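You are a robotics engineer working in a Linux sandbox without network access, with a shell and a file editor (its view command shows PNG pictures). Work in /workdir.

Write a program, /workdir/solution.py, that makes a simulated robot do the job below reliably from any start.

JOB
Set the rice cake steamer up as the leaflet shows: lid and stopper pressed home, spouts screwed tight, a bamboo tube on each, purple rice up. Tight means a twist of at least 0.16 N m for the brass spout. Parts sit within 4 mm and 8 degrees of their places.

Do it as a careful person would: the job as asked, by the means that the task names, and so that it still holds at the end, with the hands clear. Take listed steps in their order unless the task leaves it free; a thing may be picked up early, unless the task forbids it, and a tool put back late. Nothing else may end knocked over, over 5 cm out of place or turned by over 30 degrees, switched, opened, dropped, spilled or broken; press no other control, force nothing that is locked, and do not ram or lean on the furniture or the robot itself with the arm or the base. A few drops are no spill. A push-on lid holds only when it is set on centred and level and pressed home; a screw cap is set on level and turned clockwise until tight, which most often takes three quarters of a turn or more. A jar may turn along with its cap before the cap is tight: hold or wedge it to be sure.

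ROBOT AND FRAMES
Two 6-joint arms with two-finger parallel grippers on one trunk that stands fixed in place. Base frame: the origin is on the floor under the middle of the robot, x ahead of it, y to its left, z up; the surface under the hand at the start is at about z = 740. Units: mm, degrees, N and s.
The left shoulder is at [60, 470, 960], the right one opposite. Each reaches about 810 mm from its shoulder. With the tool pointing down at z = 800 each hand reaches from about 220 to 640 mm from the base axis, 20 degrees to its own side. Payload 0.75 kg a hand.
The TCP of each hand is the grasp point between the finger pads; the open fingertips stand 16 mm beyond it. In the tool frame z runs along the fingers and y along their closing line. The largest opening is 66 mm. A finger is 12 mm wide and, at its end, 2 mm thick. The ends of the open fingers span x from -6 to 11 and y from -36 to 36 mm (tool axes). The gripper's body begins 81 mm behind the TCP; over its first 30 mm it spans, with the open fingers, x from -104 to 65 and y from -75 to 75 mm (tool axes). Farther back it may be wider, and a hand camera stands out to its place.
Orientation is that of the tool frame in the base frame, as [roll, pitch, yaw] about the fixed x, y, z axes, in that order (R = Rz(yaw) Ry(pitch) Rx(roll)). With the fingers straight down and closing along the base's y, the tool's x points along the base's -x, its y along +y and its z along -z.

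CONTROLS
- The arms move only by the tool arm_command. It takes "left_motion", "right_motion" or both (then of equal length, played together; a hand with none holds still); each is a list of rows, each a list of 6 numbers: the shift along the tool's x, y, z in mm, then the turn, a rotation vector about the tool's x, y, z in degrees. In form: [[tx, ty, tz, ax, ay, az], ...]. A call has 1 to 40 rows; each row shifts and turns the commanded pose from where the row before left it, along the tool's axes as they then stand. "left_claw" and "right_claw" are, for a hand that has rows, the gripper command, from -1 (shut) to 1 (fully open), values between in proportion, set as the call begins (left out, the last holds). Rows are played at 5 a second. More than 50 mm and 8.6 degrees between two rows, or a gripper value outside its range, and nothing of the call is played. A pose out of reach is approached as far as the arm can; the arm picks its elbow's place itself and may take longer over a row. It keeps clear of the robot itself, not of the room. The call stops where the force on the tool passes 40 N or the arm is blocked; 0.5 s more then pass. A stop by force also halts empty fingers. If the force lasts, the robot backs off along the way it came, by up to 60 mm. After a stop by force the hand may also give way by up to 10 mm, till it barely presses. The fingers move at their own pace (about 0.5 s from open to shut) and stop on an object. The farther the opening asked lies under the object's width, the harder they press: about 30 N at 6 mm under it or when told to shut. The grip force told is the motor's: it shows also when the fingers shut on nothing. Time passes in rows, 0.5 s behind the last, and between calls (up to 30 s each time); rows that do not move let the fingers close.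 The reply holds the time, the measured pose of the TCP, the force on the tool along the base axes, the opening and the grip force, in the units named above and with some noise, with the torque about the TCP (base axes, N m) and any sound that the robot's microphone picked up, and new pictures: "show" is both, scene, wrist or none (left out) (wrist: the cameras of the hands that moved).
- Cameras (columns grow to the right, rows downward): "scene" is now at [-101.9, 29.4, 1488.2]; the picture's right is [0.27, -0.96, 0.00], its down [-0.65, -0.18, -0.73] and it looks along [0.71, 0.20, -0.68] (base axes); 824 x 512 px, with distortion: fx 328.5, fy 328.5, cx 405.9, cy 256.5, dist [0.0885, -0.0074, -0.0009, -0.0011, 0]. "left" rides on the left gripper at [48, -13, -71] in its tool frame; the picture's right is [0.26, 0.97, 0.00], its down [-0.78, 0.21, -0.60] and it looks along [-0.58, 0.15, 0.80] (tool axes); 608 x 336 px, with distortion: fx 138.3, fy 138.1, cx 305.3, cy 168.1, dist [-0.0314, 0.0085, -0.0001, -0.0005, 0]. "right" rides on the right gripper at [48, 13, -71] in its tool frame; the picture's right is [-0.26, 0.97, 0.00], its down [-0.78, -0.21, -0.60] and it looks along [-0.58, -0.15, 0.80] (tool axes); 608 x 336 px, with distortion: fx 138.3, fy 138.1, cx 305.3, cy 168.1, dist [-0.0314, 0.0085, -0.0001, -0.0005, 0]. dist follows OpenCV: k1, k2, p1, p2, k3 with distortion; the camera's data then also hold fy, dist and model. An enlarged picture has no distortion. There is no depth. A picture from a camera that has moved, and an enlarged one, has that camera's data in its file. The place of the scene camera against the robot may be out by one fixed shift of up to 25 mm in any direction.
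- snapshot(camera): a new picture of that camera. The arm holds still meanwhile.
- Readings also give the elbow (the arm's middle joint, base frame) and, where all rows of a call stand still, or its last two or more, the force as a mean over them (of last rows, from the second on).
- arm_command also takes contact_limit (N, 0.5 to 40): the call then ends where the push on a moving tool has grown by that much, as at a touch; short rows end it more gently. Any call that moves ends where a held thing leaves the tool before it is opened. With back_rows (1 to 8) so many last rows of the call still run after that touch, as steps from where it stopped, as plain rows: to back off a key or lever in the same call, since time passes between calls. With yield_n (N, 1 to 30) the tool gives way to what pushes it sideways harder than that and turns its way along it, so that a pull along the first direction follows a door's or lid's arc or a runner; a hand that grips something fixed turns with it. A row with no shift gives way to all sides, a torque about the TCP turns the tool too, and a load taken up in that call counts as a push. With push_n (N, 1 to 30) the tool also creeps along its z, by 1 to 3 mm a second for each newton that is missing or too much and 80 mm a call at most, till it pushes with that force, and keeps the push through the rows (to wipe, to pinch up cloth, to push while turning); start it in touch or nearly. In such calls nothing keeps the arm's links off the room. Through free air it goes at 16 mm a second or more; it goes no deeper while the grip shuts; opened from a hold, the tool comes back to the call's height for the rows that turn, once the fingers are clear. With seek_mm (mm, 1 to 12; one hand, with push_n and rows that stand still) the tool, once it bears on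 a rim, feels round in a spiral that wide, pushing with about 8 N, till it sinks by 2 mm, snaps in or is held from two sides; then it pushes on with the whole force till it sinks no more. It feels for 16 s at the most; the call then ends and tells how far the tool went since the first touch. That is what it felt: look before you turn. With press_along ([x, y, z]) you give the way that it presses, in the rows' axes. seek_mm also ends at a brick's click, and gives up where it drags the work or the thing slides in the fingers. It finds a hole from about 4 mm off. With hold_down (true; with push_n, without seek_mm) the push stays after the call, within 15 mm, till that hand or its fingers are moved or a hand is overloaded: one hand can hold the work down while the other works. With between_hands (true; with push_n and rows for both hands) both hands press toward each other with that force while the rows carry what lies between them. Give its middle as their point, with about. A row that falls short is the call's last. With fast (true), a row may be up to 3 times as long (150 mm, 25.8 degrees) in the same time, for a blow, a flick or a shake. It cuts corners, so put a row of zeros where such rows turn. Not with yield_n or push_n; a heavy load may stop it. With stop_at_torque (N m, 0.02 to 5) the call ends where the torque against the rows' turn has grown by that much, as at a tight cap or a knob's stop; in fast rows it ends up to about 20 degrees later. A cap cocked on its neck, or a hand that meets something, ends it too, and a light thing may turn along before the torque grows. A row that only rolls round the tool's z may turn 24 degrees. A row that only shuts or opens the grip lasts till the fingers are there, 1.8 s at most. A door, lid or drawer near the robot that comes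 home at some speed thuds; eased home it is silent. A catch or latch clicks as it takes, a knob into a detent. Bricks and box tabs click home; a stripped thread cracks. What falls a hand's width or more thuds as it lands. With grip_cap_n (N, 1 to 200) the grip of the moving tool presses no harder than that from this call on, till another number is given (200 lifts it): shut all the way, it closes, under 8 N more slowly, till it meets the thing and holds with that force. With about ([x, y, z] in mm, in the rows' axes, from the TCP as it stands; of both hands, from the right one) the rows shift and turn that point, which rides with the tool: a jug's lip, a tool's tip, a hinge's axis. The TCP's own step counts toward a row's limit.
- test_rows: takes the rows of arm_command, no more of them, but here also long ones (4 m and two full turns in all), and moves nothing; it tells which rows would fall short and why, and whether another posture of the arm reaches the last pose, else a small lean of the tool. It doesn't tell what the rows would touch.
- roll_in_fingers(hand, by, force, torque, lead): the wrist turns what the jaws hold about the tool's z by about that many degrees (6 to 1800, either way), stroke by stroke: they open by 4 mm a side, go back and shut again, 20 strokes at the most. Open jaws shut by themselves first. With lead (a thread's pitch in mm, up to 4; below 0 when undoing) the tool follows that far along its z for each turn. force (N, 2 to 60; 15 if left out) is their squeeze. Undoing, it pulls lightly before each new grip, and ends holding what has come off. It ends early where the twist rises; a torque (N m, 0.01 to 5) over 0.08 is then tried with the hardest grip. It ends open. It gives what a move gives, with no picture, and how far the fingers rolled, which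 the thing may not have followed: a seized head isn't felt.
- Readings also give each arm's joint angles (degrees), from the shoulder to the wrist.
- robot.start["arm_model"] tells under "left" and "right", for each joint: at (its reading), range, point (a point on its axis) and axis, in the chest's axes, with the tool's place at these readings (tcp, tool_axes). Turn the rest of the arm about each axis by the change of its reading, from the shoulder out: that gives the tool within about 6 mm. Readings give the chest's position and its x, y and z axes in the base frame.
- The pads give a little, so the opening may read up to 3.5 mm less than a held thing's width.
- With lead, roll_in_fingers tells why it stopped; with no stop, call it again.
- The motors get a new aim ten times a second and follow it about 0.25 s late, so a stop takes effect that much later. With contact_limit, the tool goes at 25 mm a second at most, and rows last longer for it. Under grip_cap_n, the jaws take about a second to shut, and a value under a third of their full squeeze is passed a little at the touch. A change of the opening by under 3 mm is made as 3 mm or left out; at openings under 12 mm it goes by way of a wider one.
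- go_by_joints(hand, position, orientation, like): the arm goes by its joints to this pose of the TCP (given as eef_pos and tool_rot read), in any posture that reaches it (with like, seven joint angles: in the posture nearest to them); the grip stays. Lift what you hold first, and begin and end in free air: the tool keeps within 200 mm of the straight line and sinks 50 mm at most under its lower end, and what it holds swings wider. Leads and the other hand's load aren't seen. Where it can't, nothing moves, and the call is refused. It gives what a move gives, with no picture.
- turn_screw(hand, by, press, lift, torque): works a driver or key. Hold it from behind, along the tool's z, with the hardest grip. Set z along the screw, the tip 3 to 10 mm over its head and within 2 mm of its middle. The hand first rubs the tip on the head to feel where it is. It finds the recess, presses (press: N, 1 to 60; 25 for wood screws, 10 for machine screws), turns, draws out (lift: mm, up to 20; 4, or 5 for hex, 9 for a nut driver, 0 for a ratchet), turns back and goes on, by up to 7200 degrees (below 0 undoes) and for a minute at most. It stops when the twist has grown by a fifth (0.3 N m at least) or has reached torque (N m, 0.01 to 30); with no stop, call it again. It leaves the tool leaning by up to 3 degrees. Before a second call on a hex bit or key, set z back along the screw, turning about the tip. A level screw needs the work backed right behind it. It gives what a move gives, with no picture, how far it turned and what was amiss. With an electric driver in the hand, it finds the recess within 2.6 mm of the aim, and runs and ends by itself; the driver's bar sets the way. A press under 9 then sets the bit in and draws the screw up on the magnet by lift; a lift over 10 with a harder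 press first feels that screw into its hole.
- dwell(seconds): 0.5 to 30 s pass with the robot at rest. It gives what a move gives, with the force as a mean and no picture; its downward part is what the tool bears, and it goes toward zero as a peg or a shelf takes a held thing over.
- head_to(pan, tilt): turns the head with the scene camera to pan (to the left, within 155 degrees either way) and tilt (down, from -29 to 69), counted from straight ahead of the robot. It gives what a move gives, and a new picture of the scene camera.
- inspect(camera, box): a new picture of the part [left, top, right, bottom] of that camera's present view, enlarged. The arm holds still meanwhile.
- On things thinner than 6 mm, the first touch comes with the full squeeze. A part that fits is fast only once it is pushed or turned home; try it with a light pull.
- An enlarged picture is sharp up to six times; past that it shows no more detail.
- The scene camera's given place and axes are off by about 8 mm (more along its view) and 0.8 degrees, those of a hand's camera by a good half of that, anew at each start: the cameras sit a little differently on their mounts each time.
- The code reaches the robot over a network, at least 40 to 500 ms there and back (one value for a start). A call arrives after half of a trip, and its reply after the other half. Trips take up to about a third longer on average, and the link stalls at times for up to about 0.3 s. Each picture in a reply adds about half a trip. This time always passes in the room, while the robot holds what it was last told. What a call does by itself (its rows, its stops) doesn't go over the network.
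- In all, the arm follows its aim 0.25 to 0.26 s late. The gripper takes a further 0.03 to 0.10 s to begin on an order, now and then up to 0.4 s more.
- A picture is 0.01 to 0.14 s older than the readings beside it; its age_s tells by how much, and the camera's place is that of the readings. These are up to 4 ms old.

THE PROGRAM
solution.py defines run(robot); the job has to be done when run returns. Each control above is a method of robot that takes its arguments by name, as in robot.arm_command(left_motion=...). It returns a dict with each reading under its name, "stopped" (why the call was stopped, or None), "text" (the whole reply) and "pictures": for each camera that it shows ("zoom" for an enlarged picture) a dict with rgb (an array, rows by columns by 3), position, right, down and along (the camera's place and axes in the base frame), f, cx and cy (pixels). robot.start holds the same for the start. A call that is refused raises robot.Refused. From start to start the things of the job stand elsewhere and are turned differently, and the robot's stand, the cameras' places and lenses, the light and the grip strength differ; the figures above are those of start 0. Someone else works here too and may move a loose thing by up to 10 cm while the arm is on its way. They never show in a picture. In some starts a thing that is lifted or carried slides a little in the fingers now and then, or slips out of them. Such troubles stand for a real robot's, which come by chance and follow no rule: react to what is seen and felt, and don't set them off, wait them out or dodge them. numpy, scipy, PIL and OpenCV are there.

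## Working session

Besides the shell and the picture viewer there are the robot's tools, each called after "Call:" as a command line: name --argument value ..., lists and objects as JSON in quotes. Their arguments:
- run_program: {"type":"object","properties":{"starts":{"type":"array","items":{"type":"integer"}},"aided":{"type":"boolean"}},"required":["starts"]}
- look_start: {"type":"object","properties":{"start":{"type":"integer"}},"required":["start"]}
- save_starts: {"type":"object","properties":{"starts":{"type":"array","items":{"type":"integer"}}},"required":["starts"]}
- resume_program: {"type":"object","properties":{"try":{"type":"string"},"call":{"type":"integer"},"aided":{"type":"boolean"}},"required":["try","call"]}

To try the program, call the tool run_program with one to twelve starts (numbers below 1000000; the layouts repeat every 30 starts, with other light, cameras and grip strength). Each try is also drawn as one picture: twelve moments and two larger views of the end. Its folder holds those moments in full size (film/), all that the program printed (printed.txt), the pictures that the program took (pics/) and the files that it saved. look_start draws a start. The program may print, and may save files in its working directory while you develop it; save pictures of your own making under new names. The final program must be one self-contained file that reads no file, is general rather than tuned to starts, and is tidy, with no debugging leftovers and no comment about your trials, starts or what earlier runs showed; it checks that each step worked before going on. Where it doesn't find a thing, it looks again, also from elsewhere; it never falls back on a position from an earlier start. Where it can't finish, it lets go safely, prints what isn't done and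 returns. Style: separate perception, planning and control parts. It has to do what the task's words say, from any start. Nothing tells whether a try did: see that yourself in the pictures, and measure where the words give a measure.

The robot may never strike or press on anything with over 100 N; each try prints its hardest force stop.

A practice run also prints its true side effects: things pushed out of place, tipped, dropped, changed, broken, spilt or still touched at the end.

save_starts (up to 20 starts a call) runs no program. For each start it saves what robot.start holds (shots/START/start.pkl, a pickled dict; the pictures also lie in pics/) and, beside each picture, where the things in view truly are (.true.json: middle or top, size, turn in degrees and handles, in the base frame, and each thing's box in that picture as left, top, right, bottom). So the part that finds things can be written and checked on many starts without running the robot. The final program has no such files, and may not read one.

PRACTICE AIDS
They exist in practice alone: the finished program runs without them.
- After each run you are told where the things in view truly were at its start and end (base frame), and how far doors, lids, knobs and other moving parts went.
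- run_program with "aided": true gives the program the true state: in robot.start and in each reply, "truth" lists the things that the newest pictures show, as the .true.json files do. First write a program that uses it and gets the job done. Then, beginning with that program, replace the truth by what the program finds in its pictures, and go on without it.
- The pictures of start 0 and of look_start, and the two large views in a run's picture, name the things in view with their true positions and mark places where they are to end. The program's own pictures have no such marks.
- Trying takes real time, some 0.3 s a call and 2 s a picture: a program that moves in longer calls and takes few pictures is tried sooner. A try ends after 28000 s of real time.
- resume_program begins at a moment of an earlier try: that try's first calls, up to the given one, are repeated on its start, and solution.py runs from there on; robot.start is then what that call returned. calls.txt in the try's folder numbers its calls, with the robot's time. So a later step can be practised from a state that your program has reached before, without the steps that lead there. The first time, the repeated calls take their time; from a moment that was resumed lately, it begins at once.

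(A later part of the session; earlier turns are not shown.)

```bash
cd /workdir && cat src/60_job.py; cat dev/full.py dev/guard.py
```

```text
# ============================================================================= job

class Job:
    """The leaflet's steps in their order. What to do next is always read off the belief."""
    MOST_STEPS, MOST_SETBACKS = 80, 20

    def __init__(self, robot):
        self.robot, self.world = robot, World(robot)
        self.surveyor, self.planner = Surveyor(self.world), Planner(self.world)
        self.workers = {side: Worker(robot, self.world, self.planner, side) for side in SIDES}
        self.unsure, self.inspected, self.calibrated = True, False, False

    def run(self):
        setbacks = 0
        for _ in range(self.MOST_STEPS):
            try:
                if self.unsure:
                    self.take_stock()
                if self.advance():
                    self.inspected, self.planner.variety = False, 0.0
                elif self.inspected:
                    print("The steamer is set up.")
                    return
                else:
                    self.unsure = True
            except (Setback, self.robot.Refused) as problem:
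                print("Setback:", problem)
                setbacks, self.unsure = setbacks + 1, True
                self.planner.variety = min(self.planner.variety + 1.0, 4.0)
                if setbacks > self.MOST_SETBACKS:
                    break
        self.give_up()

    def advance(self):
        """Does the next step; tells whether there was one."""
        lid = self.world.one(LID)
        if not lid.fitted:
            self.close_lid(lid, self.world.one(BOILER))
            return True
        studs = sorted(STUDS, key=lambda stud: -norm(apply(lid.pose, [[*stud, 0]])[0] - shoulder("right")))
        sockets = [Place(lid, shift(*stud, LID_TOP) @ rz(ALL_ROUND), STUD_TOP - LID_TOP) for stud in studs]
        open_sockets = [socket for socket in sockets if not getattr(self.seated(SPOUT, socket, 8), "fitted", False)]
        if open_sockets:
            if not self.pull_closer(lid, open_sockets):
                self.fit_spout(lid, min(open_sockets, key=lambda socket: self.seated(SPOUT, socket, 8) is None))
            return True
        cork = self.world.one(CORK)
        if not cork.fitted:
            self.push_fit(cork, Place(lid, shift(z=LID.height - CORK_PLUG) @ rz(ALL_ROUND), CORK_PLUG))
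            return True
        nozzles = [Place(lid, shift(z=NUT_TOP) @ socket.poses, SPOUT.height - NUT_TOP) for socket in sockets]
        tubes = [self.seated(TUBE, nozzle, 3.5) for nozzle in nozzles]
        for tube in self.world.all(TUBE):
            tube.fitted = tube in tubes
            if tube.fitted:
                tube.attach(lid)
        if None in tubes:
            self.fit_tube(nozzles[tubes.index(None)])
        return None in tubes

    def seated(self, kind, place, height):
        """The thing of a kind that stands at a place, at most so high over it."""
        for thing in self.world.all(kind):
            offset = place.offset(thing)
            if norm(offset[:2]) < 4 and -6 < offset[2] < height and lean(thing.pose) < 8 and not self.holder(thing):
                return thing
        return None

    def holder(self, thing):
        return next((worker for worker in self.workers.values() if worker.hand.held is thing), None)

    def loose(self, kind):
        things = [thing for thing in self.world.all(kind) if not thing.fitted]
        if not things:
            raise Setback(f"a {kind.name} is not to be seen")
        return things

    def use(self, side):
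        """One arm works at a time; the other keeps out of the way."""
        self.workers[opposite(side)].park()
        return self.workers[side]

    def take_stock(self):
        """Clears the view, checks all that is known and searches for what is not."""
        for worker in self.workers.values():
            worker.withdraw()
        if self.world.head is None:
            self.world.aim_head()
        self.surveyor.survey()
        if not self.calibrated:
            self.use("right").calibrate([self.world.one(GREEN_TRAY), self.world.one(BOILER)])
            self.use("left").calibrate([self.world.one(BOILER), self.world.one(LID)])
            self.calibrated = True
        for point in self.surveyor.hiding_places():
            side = "left" if point[1] > 0 else "right"
            if any(self.surveyor.missing(kind) for kind in (TUBE, SPOUT, CORK)) and not self.workers[side].hand.held:
                self.surveyor.find_small(self.use(side).peer(point), 450)
        self.unsure, self.inspected = False, True

    def fetch(self, things, place, sides, grips=None):
        """Gets one of some things into a hand that can put it at a place, clearing the way first where need be.
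        Gives the worker that holds it."""
        for side, worker in self.workers.items():
            if worker.hand.held in things and worker.sure_hold and np.isfinite(worker.placing_costs(place).min()):
                return self.use(side)
            if worker.hand.held is not None:
                self.use(side).put_aside()
        for side in sides:
            worker = self.use(side)
            for _ in range(6):
                plan = self.planner.next_move(worker.hand, things, place, grips)
                if not plan:
                    break
                worker.take(plan)
                worker.lift()
                if plan.place is place:
                    return worker
                worker.set_down(plan.place)
        raise Setback(f"there is no way to take the {things[0].kind.name}")

    def push_fit(self, thing, place):
        """Sets a thing into its place, lets go of it, and presses it home. Only its snap counts as proof."""
        if not (self.world.heard("snap") and self.seated(thing.kind, place, 6)):
            worker = self.fetch([thing], place, ("left", "right"))
            self.world.sounds.clear()
            worker.insert(place, 3, 3)
            worker.back_off()
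            if not worker.press_home(thing):
                self.use(opposite(worker.side)).press_home(thing)
        if not self.world.heard("snap"):
            raise Setback(f"the {thing.kind.name} does not snap home")
        self.world.seat(thing, place)

    def close_lid(self, lid, boiler):
        """Puts the lid on as drawn, with a stud square to the handles, and presses it home."""
        studs = np.c_[STUDS, np.zeros(3)]
        heading = min((0, 60), key=lambda a: self.planner.boiler_move(apply(boiler.pose @ rz(a), studs))[1])
        poses = shift(z=LID_SEAT) @ rz(heading + np.arange(0, 360, 120))
        self.push_fit(lid, Place(boiler, poses, BOILER.height - LID_SEAT))

    def pull_closer(self, lid, sockets):
        """Slides the boiler nearer if the hand could not stand upright over a stud; tells whether it did."""
        studs = np.array([socket.targets[0, :3, 3] for socket in sockets])
        if norm((studs - shoulder("left"))[:, :2]).max() < UPRIGHT_REACH + 4:
            return False
        move = self.planner.boiler_move(studs)[0]
        if norm(move) < 10:
            return False
        for side, worker in self.workers.items():
            if worker.hand.held is not None:
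                self.use(side).put_aside()
        worker = self.use("left")
        plan = self.planner.plan(worker.hand, lid, Place(None, shift(*move)[None] @ lid.pose))
        if not plan:
            raise Setback("the boiler is out of reach")
        worker.take(plan)
        worker.drag(move)
        worker.back_off()
        worker.sight(lid, 30)
        return True

    def fit_spout(self, lid, socket):
        """Screws a spout onto a stud. Only the left hand can stand upright over the studs,
        so the right one first sets the spout down on the lid, between them."""
        left, spout = self.workers["left"], self.seated(SPOUT, socket, 8)
        if spout is not None:
            plan = self.planner.plan(self.use("left").hand, spout, None, [NUT_GRIP])
            if not plan:
                raise Setback("the spout on its stud is out of reach")
            left.reach(spout, NUT_GRIP, plan.grasp)
        else:
            ready = [spout for spout in self.loose(SPOUT) if self.ready(spout, socket)]
            if not ready:
                gaps = rz([30, 150, 270]) @ shift(52, 0, LID_TOP)
                gaps = gaps[norm((lid.pose @ gaps)[:, :2, 3] - shoulder("left")[:2]) < UPRIGHT_REACH + 6]
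                place = Place(lid, (gaps[:, None] @ rz(ALL_ROUND)).reshape(-1, 4, 4))
                self.fetch(self.loose(SPOUT), place, ("right", "left")).set_down(place)
                self.use("left")
                return
            spout = self.fetch(ready, socket, ("left",), [NUT_GRIP]).insert(socket, 5, 2.5)
        left.screw(spout, socket)

    def ready(self, spout, socket):
        """Whether the left hand has a spout by its nut, or can take it so."""
        left = self.workers["left"]
        if self.holder(spout):
            return self.holder(spout) is left and left.grip is NUT_GRIP and left.sure_hold
        return spout.upright and bool(self.planner.plan(left.hand, spout, socket, [NUT_GRIP]))

    def fit_tube(self, nozzle):
        worker = self.fetch(self.loose(TUBE), nozzle, ("right", "left"))
        tube = worker.insert(nozzle, 0, 8)
        worker.back_off()
        worker.sight(tube)

    def give_up(self):
        """Puts down what is held, clears the hands, and tells what is not done."""
        for worker in self.workers.values():
            for action in (worker.withdraw, worker.put_aside, worker.park):
                try:
                    action()
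                except (Setback, self.robot.Refused) as problem:
                    print("Setback:", problem)
        for kind in (LID, SPOUT, CORK, TUBE):
            fitted = sum(thing.fitted for thing in self.world.known if thing.kind is kind)
            if fitted < Surveyor.CENSUS[kind]:
                print(f"Not done: {kind.name}, {fitted} of {Surveyor.CENSUS[kind]} fitted.")


def run(robot):
    Job(robot).run()
def brief(w):
    return ' '.join(f"{t.kind.name[:3]}{np.round(t.middle).astype(int).tolist()}l{lean(t.pose):.0f}{'F' if t.fitted else ''}".replace(' ','') for t in w.things)
def wrapm(cls,name,after=None,before=None):
    f=getattr(cls,name)
    def g(s,*a,**k):
        if before: before(s,*a,**k)
        r=f(s,*a,**k)
        if after: after(s,r,*a,**k)
        return r
    setattr(cls,name,g)
_print=print
def print(*a): _print(f'[{LOG[0].n}]',*a); say('PRINT',*a)
def off(s,place,thing=None): return np.round(place.offset(thing or s.hand.held),1)
wrapm(Job,'advance',before=lambda s: (say('STEP real %.0f'%(time.time()-T0),brief(s.world)),checkpoint('job',s)))
wrapm(Job,'take_stock',after=lambda s,r: say('STOCK',brief(s.world)))
wrapm(Worker,'take',before=lambda s,p: say('TAKE',s.side,p.thing.kind.name,p.thing.middle,f"cost {p.cost:.1f} pitch {180-lean(p.grip.tool):.0f} roll {int(p.grip.tool[2,0]>0)} h {p.grip.height} aux {p.place is not None and p.place.base is None}"),after=lambda s,r,p: say('TOOK gap',s.hand.gap))
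wrapm(Worker,'see_hold',after=lambda s,r: (say('HOLD',r,'gap',s.hand.gap,np.round(apply(s.in_hand(),on_axis(s.grip.height))[0],1),'axis',np.round(s.in_hand()[:3,2],2)),versus(s.world,[s.hand.held])))
wrapm(Worker,'align',after=lambda s,r,p: say('ALIGNED',off(s,p),'lean %.1f'%lean(s.hand.held.pose)))
wrapm(Arm,'dip',after=lambda s,r,p,w,*a: say('DIP err',np.round(s.point(p)-w,1),'F',s.reading('force')))
wrapm(Worker,'press_home',before=lambda s,t: say('PRESS_HOME',t.kind.name))
wrapm(Worker,'carry',after=lambda s,r,p: say('BROUGHT',off(s,r),'lean %.1f'%lean(s.hand.held.pose),'q',np.round(s.hand.joints)))
wrapm(Worker,'lower',after=lambda s,r,p,h: say('LOWERED to',h,off(s,p),'F',s.arm.reading('force')))
wrapm(Worker,'insert',after=lambda s,r,p,*a: say('INSERTED',off(s,p,r)))
wrapm(Arm,'stir',after=lambda s,r,*a: state(s,'STIR'))
wrapm(Arm,'swivel',after=lambda s,r,p,rolls,*a,**k: k and state(s,f'ROLL {s.hand.posture.q[5]:.1f} {k} {bool(r)}'))
wrapm(Worker,'squeeze',before=lambda s,t: say('SQUEEZE',t.kind.name,np.round(apply(inv(s.hand.pose)@t.pose,on_axis(s.grip.height))[0],1)))
wrapm(World,'seat',before=lambda s,t,p: (say('SEAT',t.kind.name,np.round(p.offset(t),1),'lean %.1f'%lean(t.pose)),versus(s,[t,p.base])))
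wrapm(Worker,'sight',after=lambda s,r,t,*a: versus(s.world,[t]))
T0=time.time(); _sig.alarm(3600)
_run=run
def run(robot):
    LOG[0]=robot=Log(robot)
    try:
        if RESUME: job=restore(robot.r,RESUME); job.run()
        else: _run(robot)
    except Exception: say(traceback.format_exc()); raise
    say('END real %.0f'%(time.time()-T0))
Job.MOST_SETBACKS=5
RESUME=None
import signal as _sig
def _late(*a): raise SystemExit('development watchdog: real-time budget used up')
_sig.signal(_sig.SIGALRM,_late); _sig.alarm(600)
```

```bash
cd /workdir && for s in 48 32 45 43 38 49; do echo == $s; grep -E "PRINT|SEAT|stop_at_torque': 0\.(2|1)" runs/026_start$s/debug.txt | cut -c1-220; done; ls runs/026_start48 | head -20
```

```text
== 48
[86 226s] SEAT lid [-2.7  2.2  2.3] lean 0.2
[220 543s] ROLL -149.4 {'stop_at_torque': 0.22} True l [485.8  88.2 871. ]  F [-0.8 -0.1  0.8] T [-0.08 -0.12 -0.07] gap 28.5 33.0
[224 546s] SEAT spout [ 0.7 -0.3  0.7] lean 0.9
[239 593s] PRINT Setback: the right arm was stopped: stopped in row 12 (right hand): the held thing left the tool; the commanded pose is now the measured one
[266 664s] PRINT Setback: the spout is not where it was
[388 957s] ROLL -147.5 {'stop_at_torque': 0.22} True l [399.6 143.6 870.2]  F [ 0.  -0.5  6. ] T [ 0.02  0.06 -0.11] gap 28.5 33.2
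[392 960s] SEAT spout [-0.  -0.3  0.6] lean 0.9
[536 1302s] ROLL -153.5 {'stop_at_torque': 0.22} True l [393.8  49.5 872.1]  F [-1.   2.3 -0.9] T [-0.11 -0.03 -0.16] gap 28.6 33.1
[540 1306s] SEAT spout [0.3 0.1 0.5] lean 0.8
[585 1405s] SEAT stopper [-0.6  0.1  2.7] lean 0.7
[703 1640s] PRINT The steamer is set up.
== 32
[67 183s] SEAT lid [1.2 0.2 1.9] lean 0.3
[213 501s] ROLL -155.2 {'stop_at_torque': 0.22} True l [475.9  95.7 870.7]  F [-2.5  1.9  0.2] T [-0.01 -0.11 -0.22] gap 29.0 27.2
[217 505s] SEAT spout [ 0.8 -0.3  0.6] lean 0.9
[316 768s] ROLL -147.4 {'stop_at_torque': 0.22} True l [394.4 145.3 869.4]  F [ 0.6 -1.5  6.4] T [ 0.04  0.   -0.26] gap 28.6 27.1
[320 772s] SEAT spout [ 0.  -0.1  0.5] lean 1.1
[480 1171s] ROLL -149.5 {'stop_at_torque': 0.22} True l [392.7  53.  871.5]  F [-1.5  2.6  0.8] T [-0.06  0.03 -0.06] gap 28.6 26.9
[484 1175s] SEAT spout [-0.3  0.6  0.6] lean 1.1
[533 1273s] SEAT stopper [-1.   0.7  2.6] lean 1.0
[645 1509s] PRINT The steamer is set up.
== 45
[74 164s] SEAT lid [0.4 0.6 2.6] lean 0.6
[212 445s] ROLL -139.7 {'stop_at_torque': 0.22} True l [424.2  50.9 869.7]  F [-1.   2.3 -0.3] T [-0.06 -0.12 -0.22] gap 28.4 33.3
[216 448s] SEAT spout [ 0.6  0.5 -0. ] lean 2.0
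[340 705s] ROLL -147.7 {'stop_at_torque': 0.22} True l [337.1  93.2 870.9]  F [-0.4  1.3  2.4] T [-0.03  0.06 -0.16] gap 28.6 33.0
[344 708s] SEAT spout [-0.2  0.4 -1.3] lean 2.3
[449 945s] ROLL -153.4 {'stop_at_torque': 0.22} True l [339.7   0.6 871.9]  F [ 2.1 -3.8  5.5] T [ 0.1   0.07 -0.16] gap 28.6 32.6
[453 948s] SEAT spout [-0.6 -0.1 -0.6] lean 2.3
[519 1065s] SEAT stopper [-0.4  0.8  2.2] lean 1.1
[642 1287s] PRINT The steamer is set up.
== 43
[74 166s] SEAT lid [ 0.5 -0.3  1.6] lean 0.3
[231 464s] ROLL -141.8 {'stop_at_torque': 0.22} True l [462.5 128.4 869.3]  F [-2.3  0.9  0.7] T [ 0.   -0.17 -0.16] gap 28.6 32.7
[235 467s] SEAT spout [-0.5  1.2 -1.4] lean 2.7
[351 713s] ROLL -151.3 {'stop_at_torque': 0.22} True l [362.9 135.1 869.1]  F [-0.1  0.8  4.7] T [ 0.01  0.04 -0.19] gap 28.6 33.0
[355 716s] SEAT spout [-0.2  0.5 -1.1] lean 2.1
[503 1014s] ROLL -155.1 {'stop_at_torque': 0.22} True l [400.6  52.8 871.1]  F [-1.4  2.   0.2] T [-0.11  0.   -0.29] gap 28.6 32.9
[507 1018s] SEAT spout [-1.3  0.6 -0.1] lean 1.3
[553 1101s] SEAT stopper [-0.3  0.2  1.8] lean 1.3
[690 1338s] PRINT The steamer is set up.
== 38
[74 171s] SEAT lid [ 0.5 -0.2  2.9] lean 0.5
[121 279s] PRINT Setback: the left arm was stopped: stopped in row 4 (left hand): the held thing left the tool; the commanded pose is now the measured one
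[220 489s] ROLL -150.2 {'stop_at_torque': 0.22} True l [421.6 110.9 869.5]  F [-3.   0.8  0.8] T [-0.04 -0.24 -0.2 ] gap 28.5 32.9
[224 492s] SEAT spout [-0.9  1.3 -0.7] lean 1.9
[341 746s] ROLL -153.7 {'stop_at_torque': 0.22} True l [326.7  97.  871.7]  F [-2.9  2.  -0.1] T [ 0.05 -0.19 -0.11] gap 28.5 33.2
[345 749s] SEAT spout [-0.1  0.7 -0.8] lean 1.7
[360 795s] PRINT Setback: the right arm was stopped: stopped in row 25 (right hand): the held thing left the tool; the commanded pose is now the measured one
[496 1080s] ROLL -138.1 {'stop_at_torque': 0.22} True l [381.2  23.6 868.6]  F [ 1.3 -2.2  5.1] T [ 0.03  0.04 -0.31] gap 28.5 32.8
[500 1083s] SEAT spout [-0.4 -0.  -0.4] lean 2.0
[548 1167s] SEAT stopper [-0.4  0.7  1.5] lean 2.2
[680 1398s] PRINT The steamer is set up.
== 49
[66 150s] SEAT lid [0.6 0.  2.2] lean 0.3
[194 410s] ROLL -146.9 {'stop_at_torque': 0.22} True l [388.9 149.  869.3]  F [ 1.5 -1.9  4.7] T [ 0.08  0.05 -0.14] gap 28.6 33.3
[198 413s] SEAT spout [0.1 0.2 0.1] lean 1.6
[330 676s] ROLL -147.6 {'stop_at_torque': 0.22} True l [467.7  94.7 869.8]  F [-2.3  1.8 -0.5] T [-0.01 -0.24 -0.13] gap 28.6 33.0
[334 679s] SEAT spout [ 0.6 -0.1 -0.4] lean 1.8
[449 946s] ROLL -150.2 {'stop_at_torque': 0.22} True l [381.8  53.6 872.2]  F [-0.5  1.5  2. ] T [-0.07  0.04 -0.19] gap 28.3 33.4
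[453 949s] SEAT spout [-0.6  0.6 -0. ] lean 1.8
[503 1040s] SEAT stopper [-0.5  0.7  2.4] lean 1.2
[624 1249s] PRINT The steamer is set up.
calls.txt
ck_job_124.pkl
ck_job_225.pkl
ck_job_247.pkl
ck_job_27.pkl
ck_job_272.pkl
ck_job_298.pkl
ck_job_393.pkl
ck_job_439.pkl
ck_job_541.pkl
ck_job_585.pkl
ck_job_623.pkl
ck_job_662.pkl
ck_job_696.pkl
ck_job_703.pkl
ck_job_86.pkl
ck_job_98.pkl
debug.txt
film
film.png
```

Call:
run_program --starts '[30,33,36,39,40,46]' --aided true

```text
start 30: the program ran to its end; ended at 975 s after 410 calls; force stops 0; side effects: none; picture: runs/027_start30/film.png
truly, at the start (base frame, mm): steamer boiler middle [518.0, 73.0, 792.0], turned -46.0 degrees; bamboo tube middle [550.0, -135.0, 819.0], turned 90.0 degrees; bamboo tube middle [452.0, -292.0, 819.0], turned -22.0 degrees; bamboo tube middle [541.0, -229.0, 819.0], turned 79.0 degrees; steamer lid middle [459.0, 338.0, 765.0], turned 16.0 degrees; cork stopper middle [571.0, 446.0, 758.0], turned 57.0 degrees; brass spout middle [425.0, -135.0, 764.0], turned 90.0 degrees; brass spout middle [449.0, -240.0, 757.0], turned 178.0 degrees; brass spout middle [604.0, -282.0, 757.0], turned -92.0 degrees; green tray middle [490.0, -205.0, 751.0], turned -90.0 degrees
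truly, at the end (base frame, mm): steamer boiler middle [413.0, 101.0, 793.0], turned -52.0 degrees; bamboo tube middle [554.0, -135.0, 819.0], turned 91.0 degrees; bamboo tube middle [457.0, -293.0, 819.0], turned -21.0 degrees; bamboo tube middle [546.0, -229.0, 819.0], turned 80.0 degrees; steamer lid middle [413.0, 101.0, 857.0], turned -55.0 degrees; cork stopper middle [571.0, 446.0, 758.0], turned 57.0 degrees; brass spout middle [458.0, 133.0, 869.0], turned 111.0 degrees; brass spout middle [363.0, 124.0, 869.0], turned -71.0 degrees; brass spout middle [612.0, -268.0, 757.0], turned -135.0 degrees; blue tray middle [494.0, 399.0, 747.0], turned -66.0 degrees
[348] Setback: the fingers closed to 0 mm on the spout
[363] Setback: the spout is not where it was
[373] Setback: the spout is not where it was
[385] Setback: the spout is not where it was
[395] Setback: the spout is not where it was
[407] Setback: the spout is not where it was
[410] Not done: spout, 2 of 3 fitted.
[410] Not done: stopper, 0 of 1 fitted.
[410] Not done: tube, 0 of 3 fitted.

start 33: the program ran to its end; ended at 1516 s after 667 calls; force stops 0; side effects: none; picture: runs/027_start33/film.png
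truly, at the start (base frame, mm): steamer boiler middle [523.0, 80.0, 792.0], turned 8.0 degrees; bamboo tube middle [543.0, -191.0, 819.0], turned 98.0 degrees; bamboo tube middle [604.0, -250.0, 819.0], turned -7.0 degrees; bamboo tube middle [507.0, -326.0, 819.0], turned -45.0 degrees; steamer lid middle [447.0, 358.0, 764.0], turned -85.0 degrees; cork stopper middle [587.0, 372.0, 758.0], turned -157.0 degrees; brass spout middle [419.0, -208.0, 764.0], turned 98.0 degrees; brass spout middle [378.0, -258.0, 757.0], turned 113.0 degrees; brass spout middle [561.0, -354.0, 757.0], turned -174.0 degrees; green tray middle [493.0, -269.0, 751.0], turned -82.0 degrees; blue tray middle [482.0, 362.0, 747.0], turned -85.0 degrees
truly, at the end (base frame, mm): steamer boiler middle [411.0, 104.0, 793.0], turned 3.0 degrees; bamboo tube middle [412.0, 49.0, 936.0], turned 150.0 degrees; bamboo tube middle [363.0, 131.0, 936.0], turned 5.0 degrees; bamboo tube middle [457.0, 133.0, 936.0], turned -74.0 degrees; steamer lid middle [411.0, 104.0, 857.0], turned -179.0 degrees; cork stopper middle [411.0, 104.0, 880.0], turned 164.0 degrees; brass spout middle [362.0, 131.0, 869.0], turned -71.0 degrees; brass spout middle [412.0, 49.0, 869.0], turned -93.0 degrees; blue tray middle [482.0, 362.0, 747.0], turned -85.0 degrees; green tray middle [494.0, -266.0, 751.0], turned -81.0 degrees
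[667] The steamer is set up.

start 36: the program ran to its end; ended at 1398 s after 688 calls; force stops 0; side effects: none; picture: runs/027_start36/film.png
truly, at the start (base frame, mm): steamer boiler middle [422.0, 35.0, 792.0], turned 18.0 degrees; bamboo tube middle [447.0, -172.0, 819.0], turned 93.0 degrees; bamboo tube middle [454.0, -340.0, 819.0], turned 167.0 degrees; bamboo tube middle [344.0, -259.0, 819.0], turned 82.0 degrees; steamer lid middle [408.0, 298.0, 764.0], turned -178.0 degrees; cork stopper middle [521.0, 359.0, 758.0], turned -112.0 degrees; brass spout middle [322.0, -178.0, 764.0], turned 93.0 degrees; brass spout middle [401.0, -327.0, 757.0], turned 46.0 degrees; brass spout middle [505.0, -304.0, 757.0], turned -35.0 degrees; green tray middle [390.0, -245.0, 751.0], turned -87.0 degrees; blue tray middle [403.0, 325.0, 747.0], turned -83.0 degrees; leaflet middle [699.0, -16.0, 873.0], turned -88.0 degrees
truly, at the end (base frame, mm): steamer boiler middle [378.0, 77.0, 793.0], turned 21.0 degrees; bamboo tube middle [343.0, 35.0, 936.0], turned 102.0 degrees; bamboo tube middle [432.0, 68.0, 936.0], turned 161.0 degrees; bamboo tube middle [358.0, 128.0, 936.0], turned 173.0 degrees; steamer lid middle [378.0, 77.0, 857.0], turned 141.0 degrees; cork stopper middle [378.0, 77.0, 880.0], turned -111.0 degrees; brass spout middle [358.0, 129.0, 869.0], turned 168.0 degrees; brass spout middle [343.0, 35.0, 869.0], turned 126.0 degrees; brass spout middle [432.0, 68.0, 869.0], turned -113.0 degrees; blue tray middle [403.0, 325.0, 747.0], turned -83.0 degrees; green tray middle [391.0, -245.0, 751.0], turned -88.0 degrees
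[353] Setback: the spout cannot be placed as it is held
[688] The steamer is set up.

start 39: the program ran to its end; ended at 1558 s after 656 calls; force stops 0; side effects: none; picture: runs/027_start39/film.png
truly, at the start (base frame, mm): steamer boiler middle [430.0, 60.0, 792.0], turned -24.0 degrees; bamboo tube middle [426.0, -217.0, 819.0], turned 87.0 degrees; bamboo tube middle [352.0, -348.0, 819.0], turned 163.0 degrees; bamboo tube middle [449.0, -325.0, 819.0], turned 8.0 degrees; steamer lid middle [405.0, 353.0, 764.0], turned 98.0 degrees; cork stopper middle [524.0, 373.0, 758.0], turned -93.0 degrees; brass spout middle [301.0, -211.0, 764.0], turned 87.0 degrees; brass spout middle [450.0, -267.0, 757.0], turned 111.0 degrees; brass spout middle [348.0, -261.0, 757.0], turned 79.0 degrees; green tray middle [362.0, -284.0, 751.0], turned -93.0 degrees; leaflet middle [682.0, -44.0, 873.0], turned -88.0 degrees
truly, at the end (base frame, mm): steamer boiler middle [404.0, 83.0, 793.0], turned -28.0 degrees; bamboo tube middle [459.0, 84.0, 936.0], turned 148.0 degrees; bamboo tube middle [376.0, 130.0, 936.0], turned -85.0 degrees; bamboo tube middle [377.0, 35.0, 936.0], turned -2.0 degrees; steamer lid middle [404.0, 83.0, 857.0], turned 31.0 degrees; cork stopper middle [404.0, 83.0, 880.0], turned -131.0 degrees; brass spout middle [459.0, 84.0, 869.0], turned -171.0 degrees; brass spout middle [377.0, 35.0, 869.0], turned -72.0 degrees; brass spout middle [376.0, 130.0, 869.0], turned -164.0 degrees; blue tray middle [415.0, 376.0, 747.0], turned -77.0 degrees; green tray middle [361.0, -285.0, 751.0], turned -93.0 degrees
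[656] The steamer is set up.

start 40: the program ran to its end; ended at 1374 s after 690 calls; force stops 0; side effects: none; picture: runs/027_start40/film.png
truly, at the start (base frame, mm): steamer boiler middle [515.0, 33.0, 792.0], turned 172.0 degrees; bamboo tube middle [536.0, -188.0, 819.0], turned 94.0 degrees; bamboo tube middle [474.0, -303.0, 819.0], turned -161.0 degrees; bamboo tube middle [635.0, -266.0, 815.0], turned -163.0 degrees; steamer lid middle [440.0, 365.0, 764.0], turned -84.0 degrees; cork stopper middle [567.0, 339.0, 758.0], turned 96.0 degrees; brass spout middle [412.0, -196.0, 764.0], turned 94.0 degrees; brass spout middle [468.0, -234.0, 757.0], turned 61.0 degrees; brass spout middle [599.0, -342.0, 757.0], turned 105.0 degrees; green tray middle [481.0, -262.0, 751.0], turned -86.0 degrees; blue tray middle [475.0, 369.0, 747.0], turned -84.0 degrees
truly, at the end (base frame, mm): steamer boiler middle [420.0, 97.0, 793.0], turned 176.0 degrees; bamboo tube middle [418.0, 42.0, 936.0], turned 92.0 degrees; bamboo tube middle [468.0, 124.0, 936.0], turned -61.0 degrees; bamboo tube middle [373.0, 126.0, 936.0], turned -145.0 degrees; steamer lid middle [420.0, 97.0, 857.0], turned 178.0 degrees; cork stopper middle [420.0, 97.0, 880.0], turned 65.0 degrees; brass spout middle [468.0, 124.0, 869.0], turned 179.0 degrees; brass spout middle [418.0, 42.0, 869.0], turned -78.0 degrees; brass spout middle [373.0, 126.0, 869.0], turned -62.0 degrees; blue tray middle [475.0, 369.0, 747.0], turned -84.0 degrees; green tray middle [482.0, -262.0, 751.0], turned -86.0 degrees
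[690] The steamer is set up.

start 46: the program ran to its end; ended at 1285 s after 612 calls; force stops 0; side effects: none; picture: runs/027_start46/film.png
truly, at the start (base frame, mm): steamer boiler middle [477.0, 33.0, 792.0], turned 139.0 degrees; bamboo tube middle [550.0, -185.0, 819.0], turned 90.0 degrees; bamboo tube middle [643.0, -356.0, 815.0], turned 86.0 degrees; bamboo tube middle [489.0, -227.0, 819.0], turned -63.0 degrees; steamer lid middle [458.0, 323.0, 765.0], turned 165.0 degrees; cork stopper middle [601.0, 354.0, 758.0], turned -9.0 degrees; brass spout middle [425.0, -185.0, 764.0], turned 90.0 degrees; brass spout middle [495.0, -338.0, 757.0], turned -161.0 degrees; brass spout middle [339.0, -318.0, 753.0], turned -73.0 degrees; green tray middle [490.0, -255.0, 751.0], turned -90.0 degrees; blue tray middle [491.0, 359.0, 747.0], turned -100.0 degrees
truly, at the end (base frame, mm): steamer boiler middle [404.0, 97.0, 793.0], turned 144.0 degrees; bamboo tube middle [459.0, 91.0, 936.0], turned 84.0 degrees; bamboo tube middle [643.0, -356.0, 815.0], turned 86.0 degrees; bamboo tube middle [382.0, 147.0, 936.0], turned -79.0 degrees; steamer lid middle [404.0, 97.0, 857.0], turned 144.0 degrees; cork stopper middle [404.0, 97.0, 880.0], turned -47.0 degrees; brass spout middle [382.0, 147.0, 869.0], turned 137.0 degrees; brass spout middle [459.0, 91.0, 869.0], turned -96.0 degrees; brass spout middle [372.0, 53.0, 869.0], turned -151.0 degrees; blue tray middle [491.0, 359.0, 747.0], turned -100.0 degrees; green tray middle [491.0, -255.0, 751.0], turned -90.0 degrees
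[585] Setback: there is no way to take the tube
[590] Setback: there is no way to take the tube
[595] Setback: there is no way to take the tube
[600] Setback: there is no way to take the tube
[605] Setback: there is no way to take the tube
[610] Setback: there is no way to take the tube
[612] Not done: tube, 2 of 3 fitted.
```

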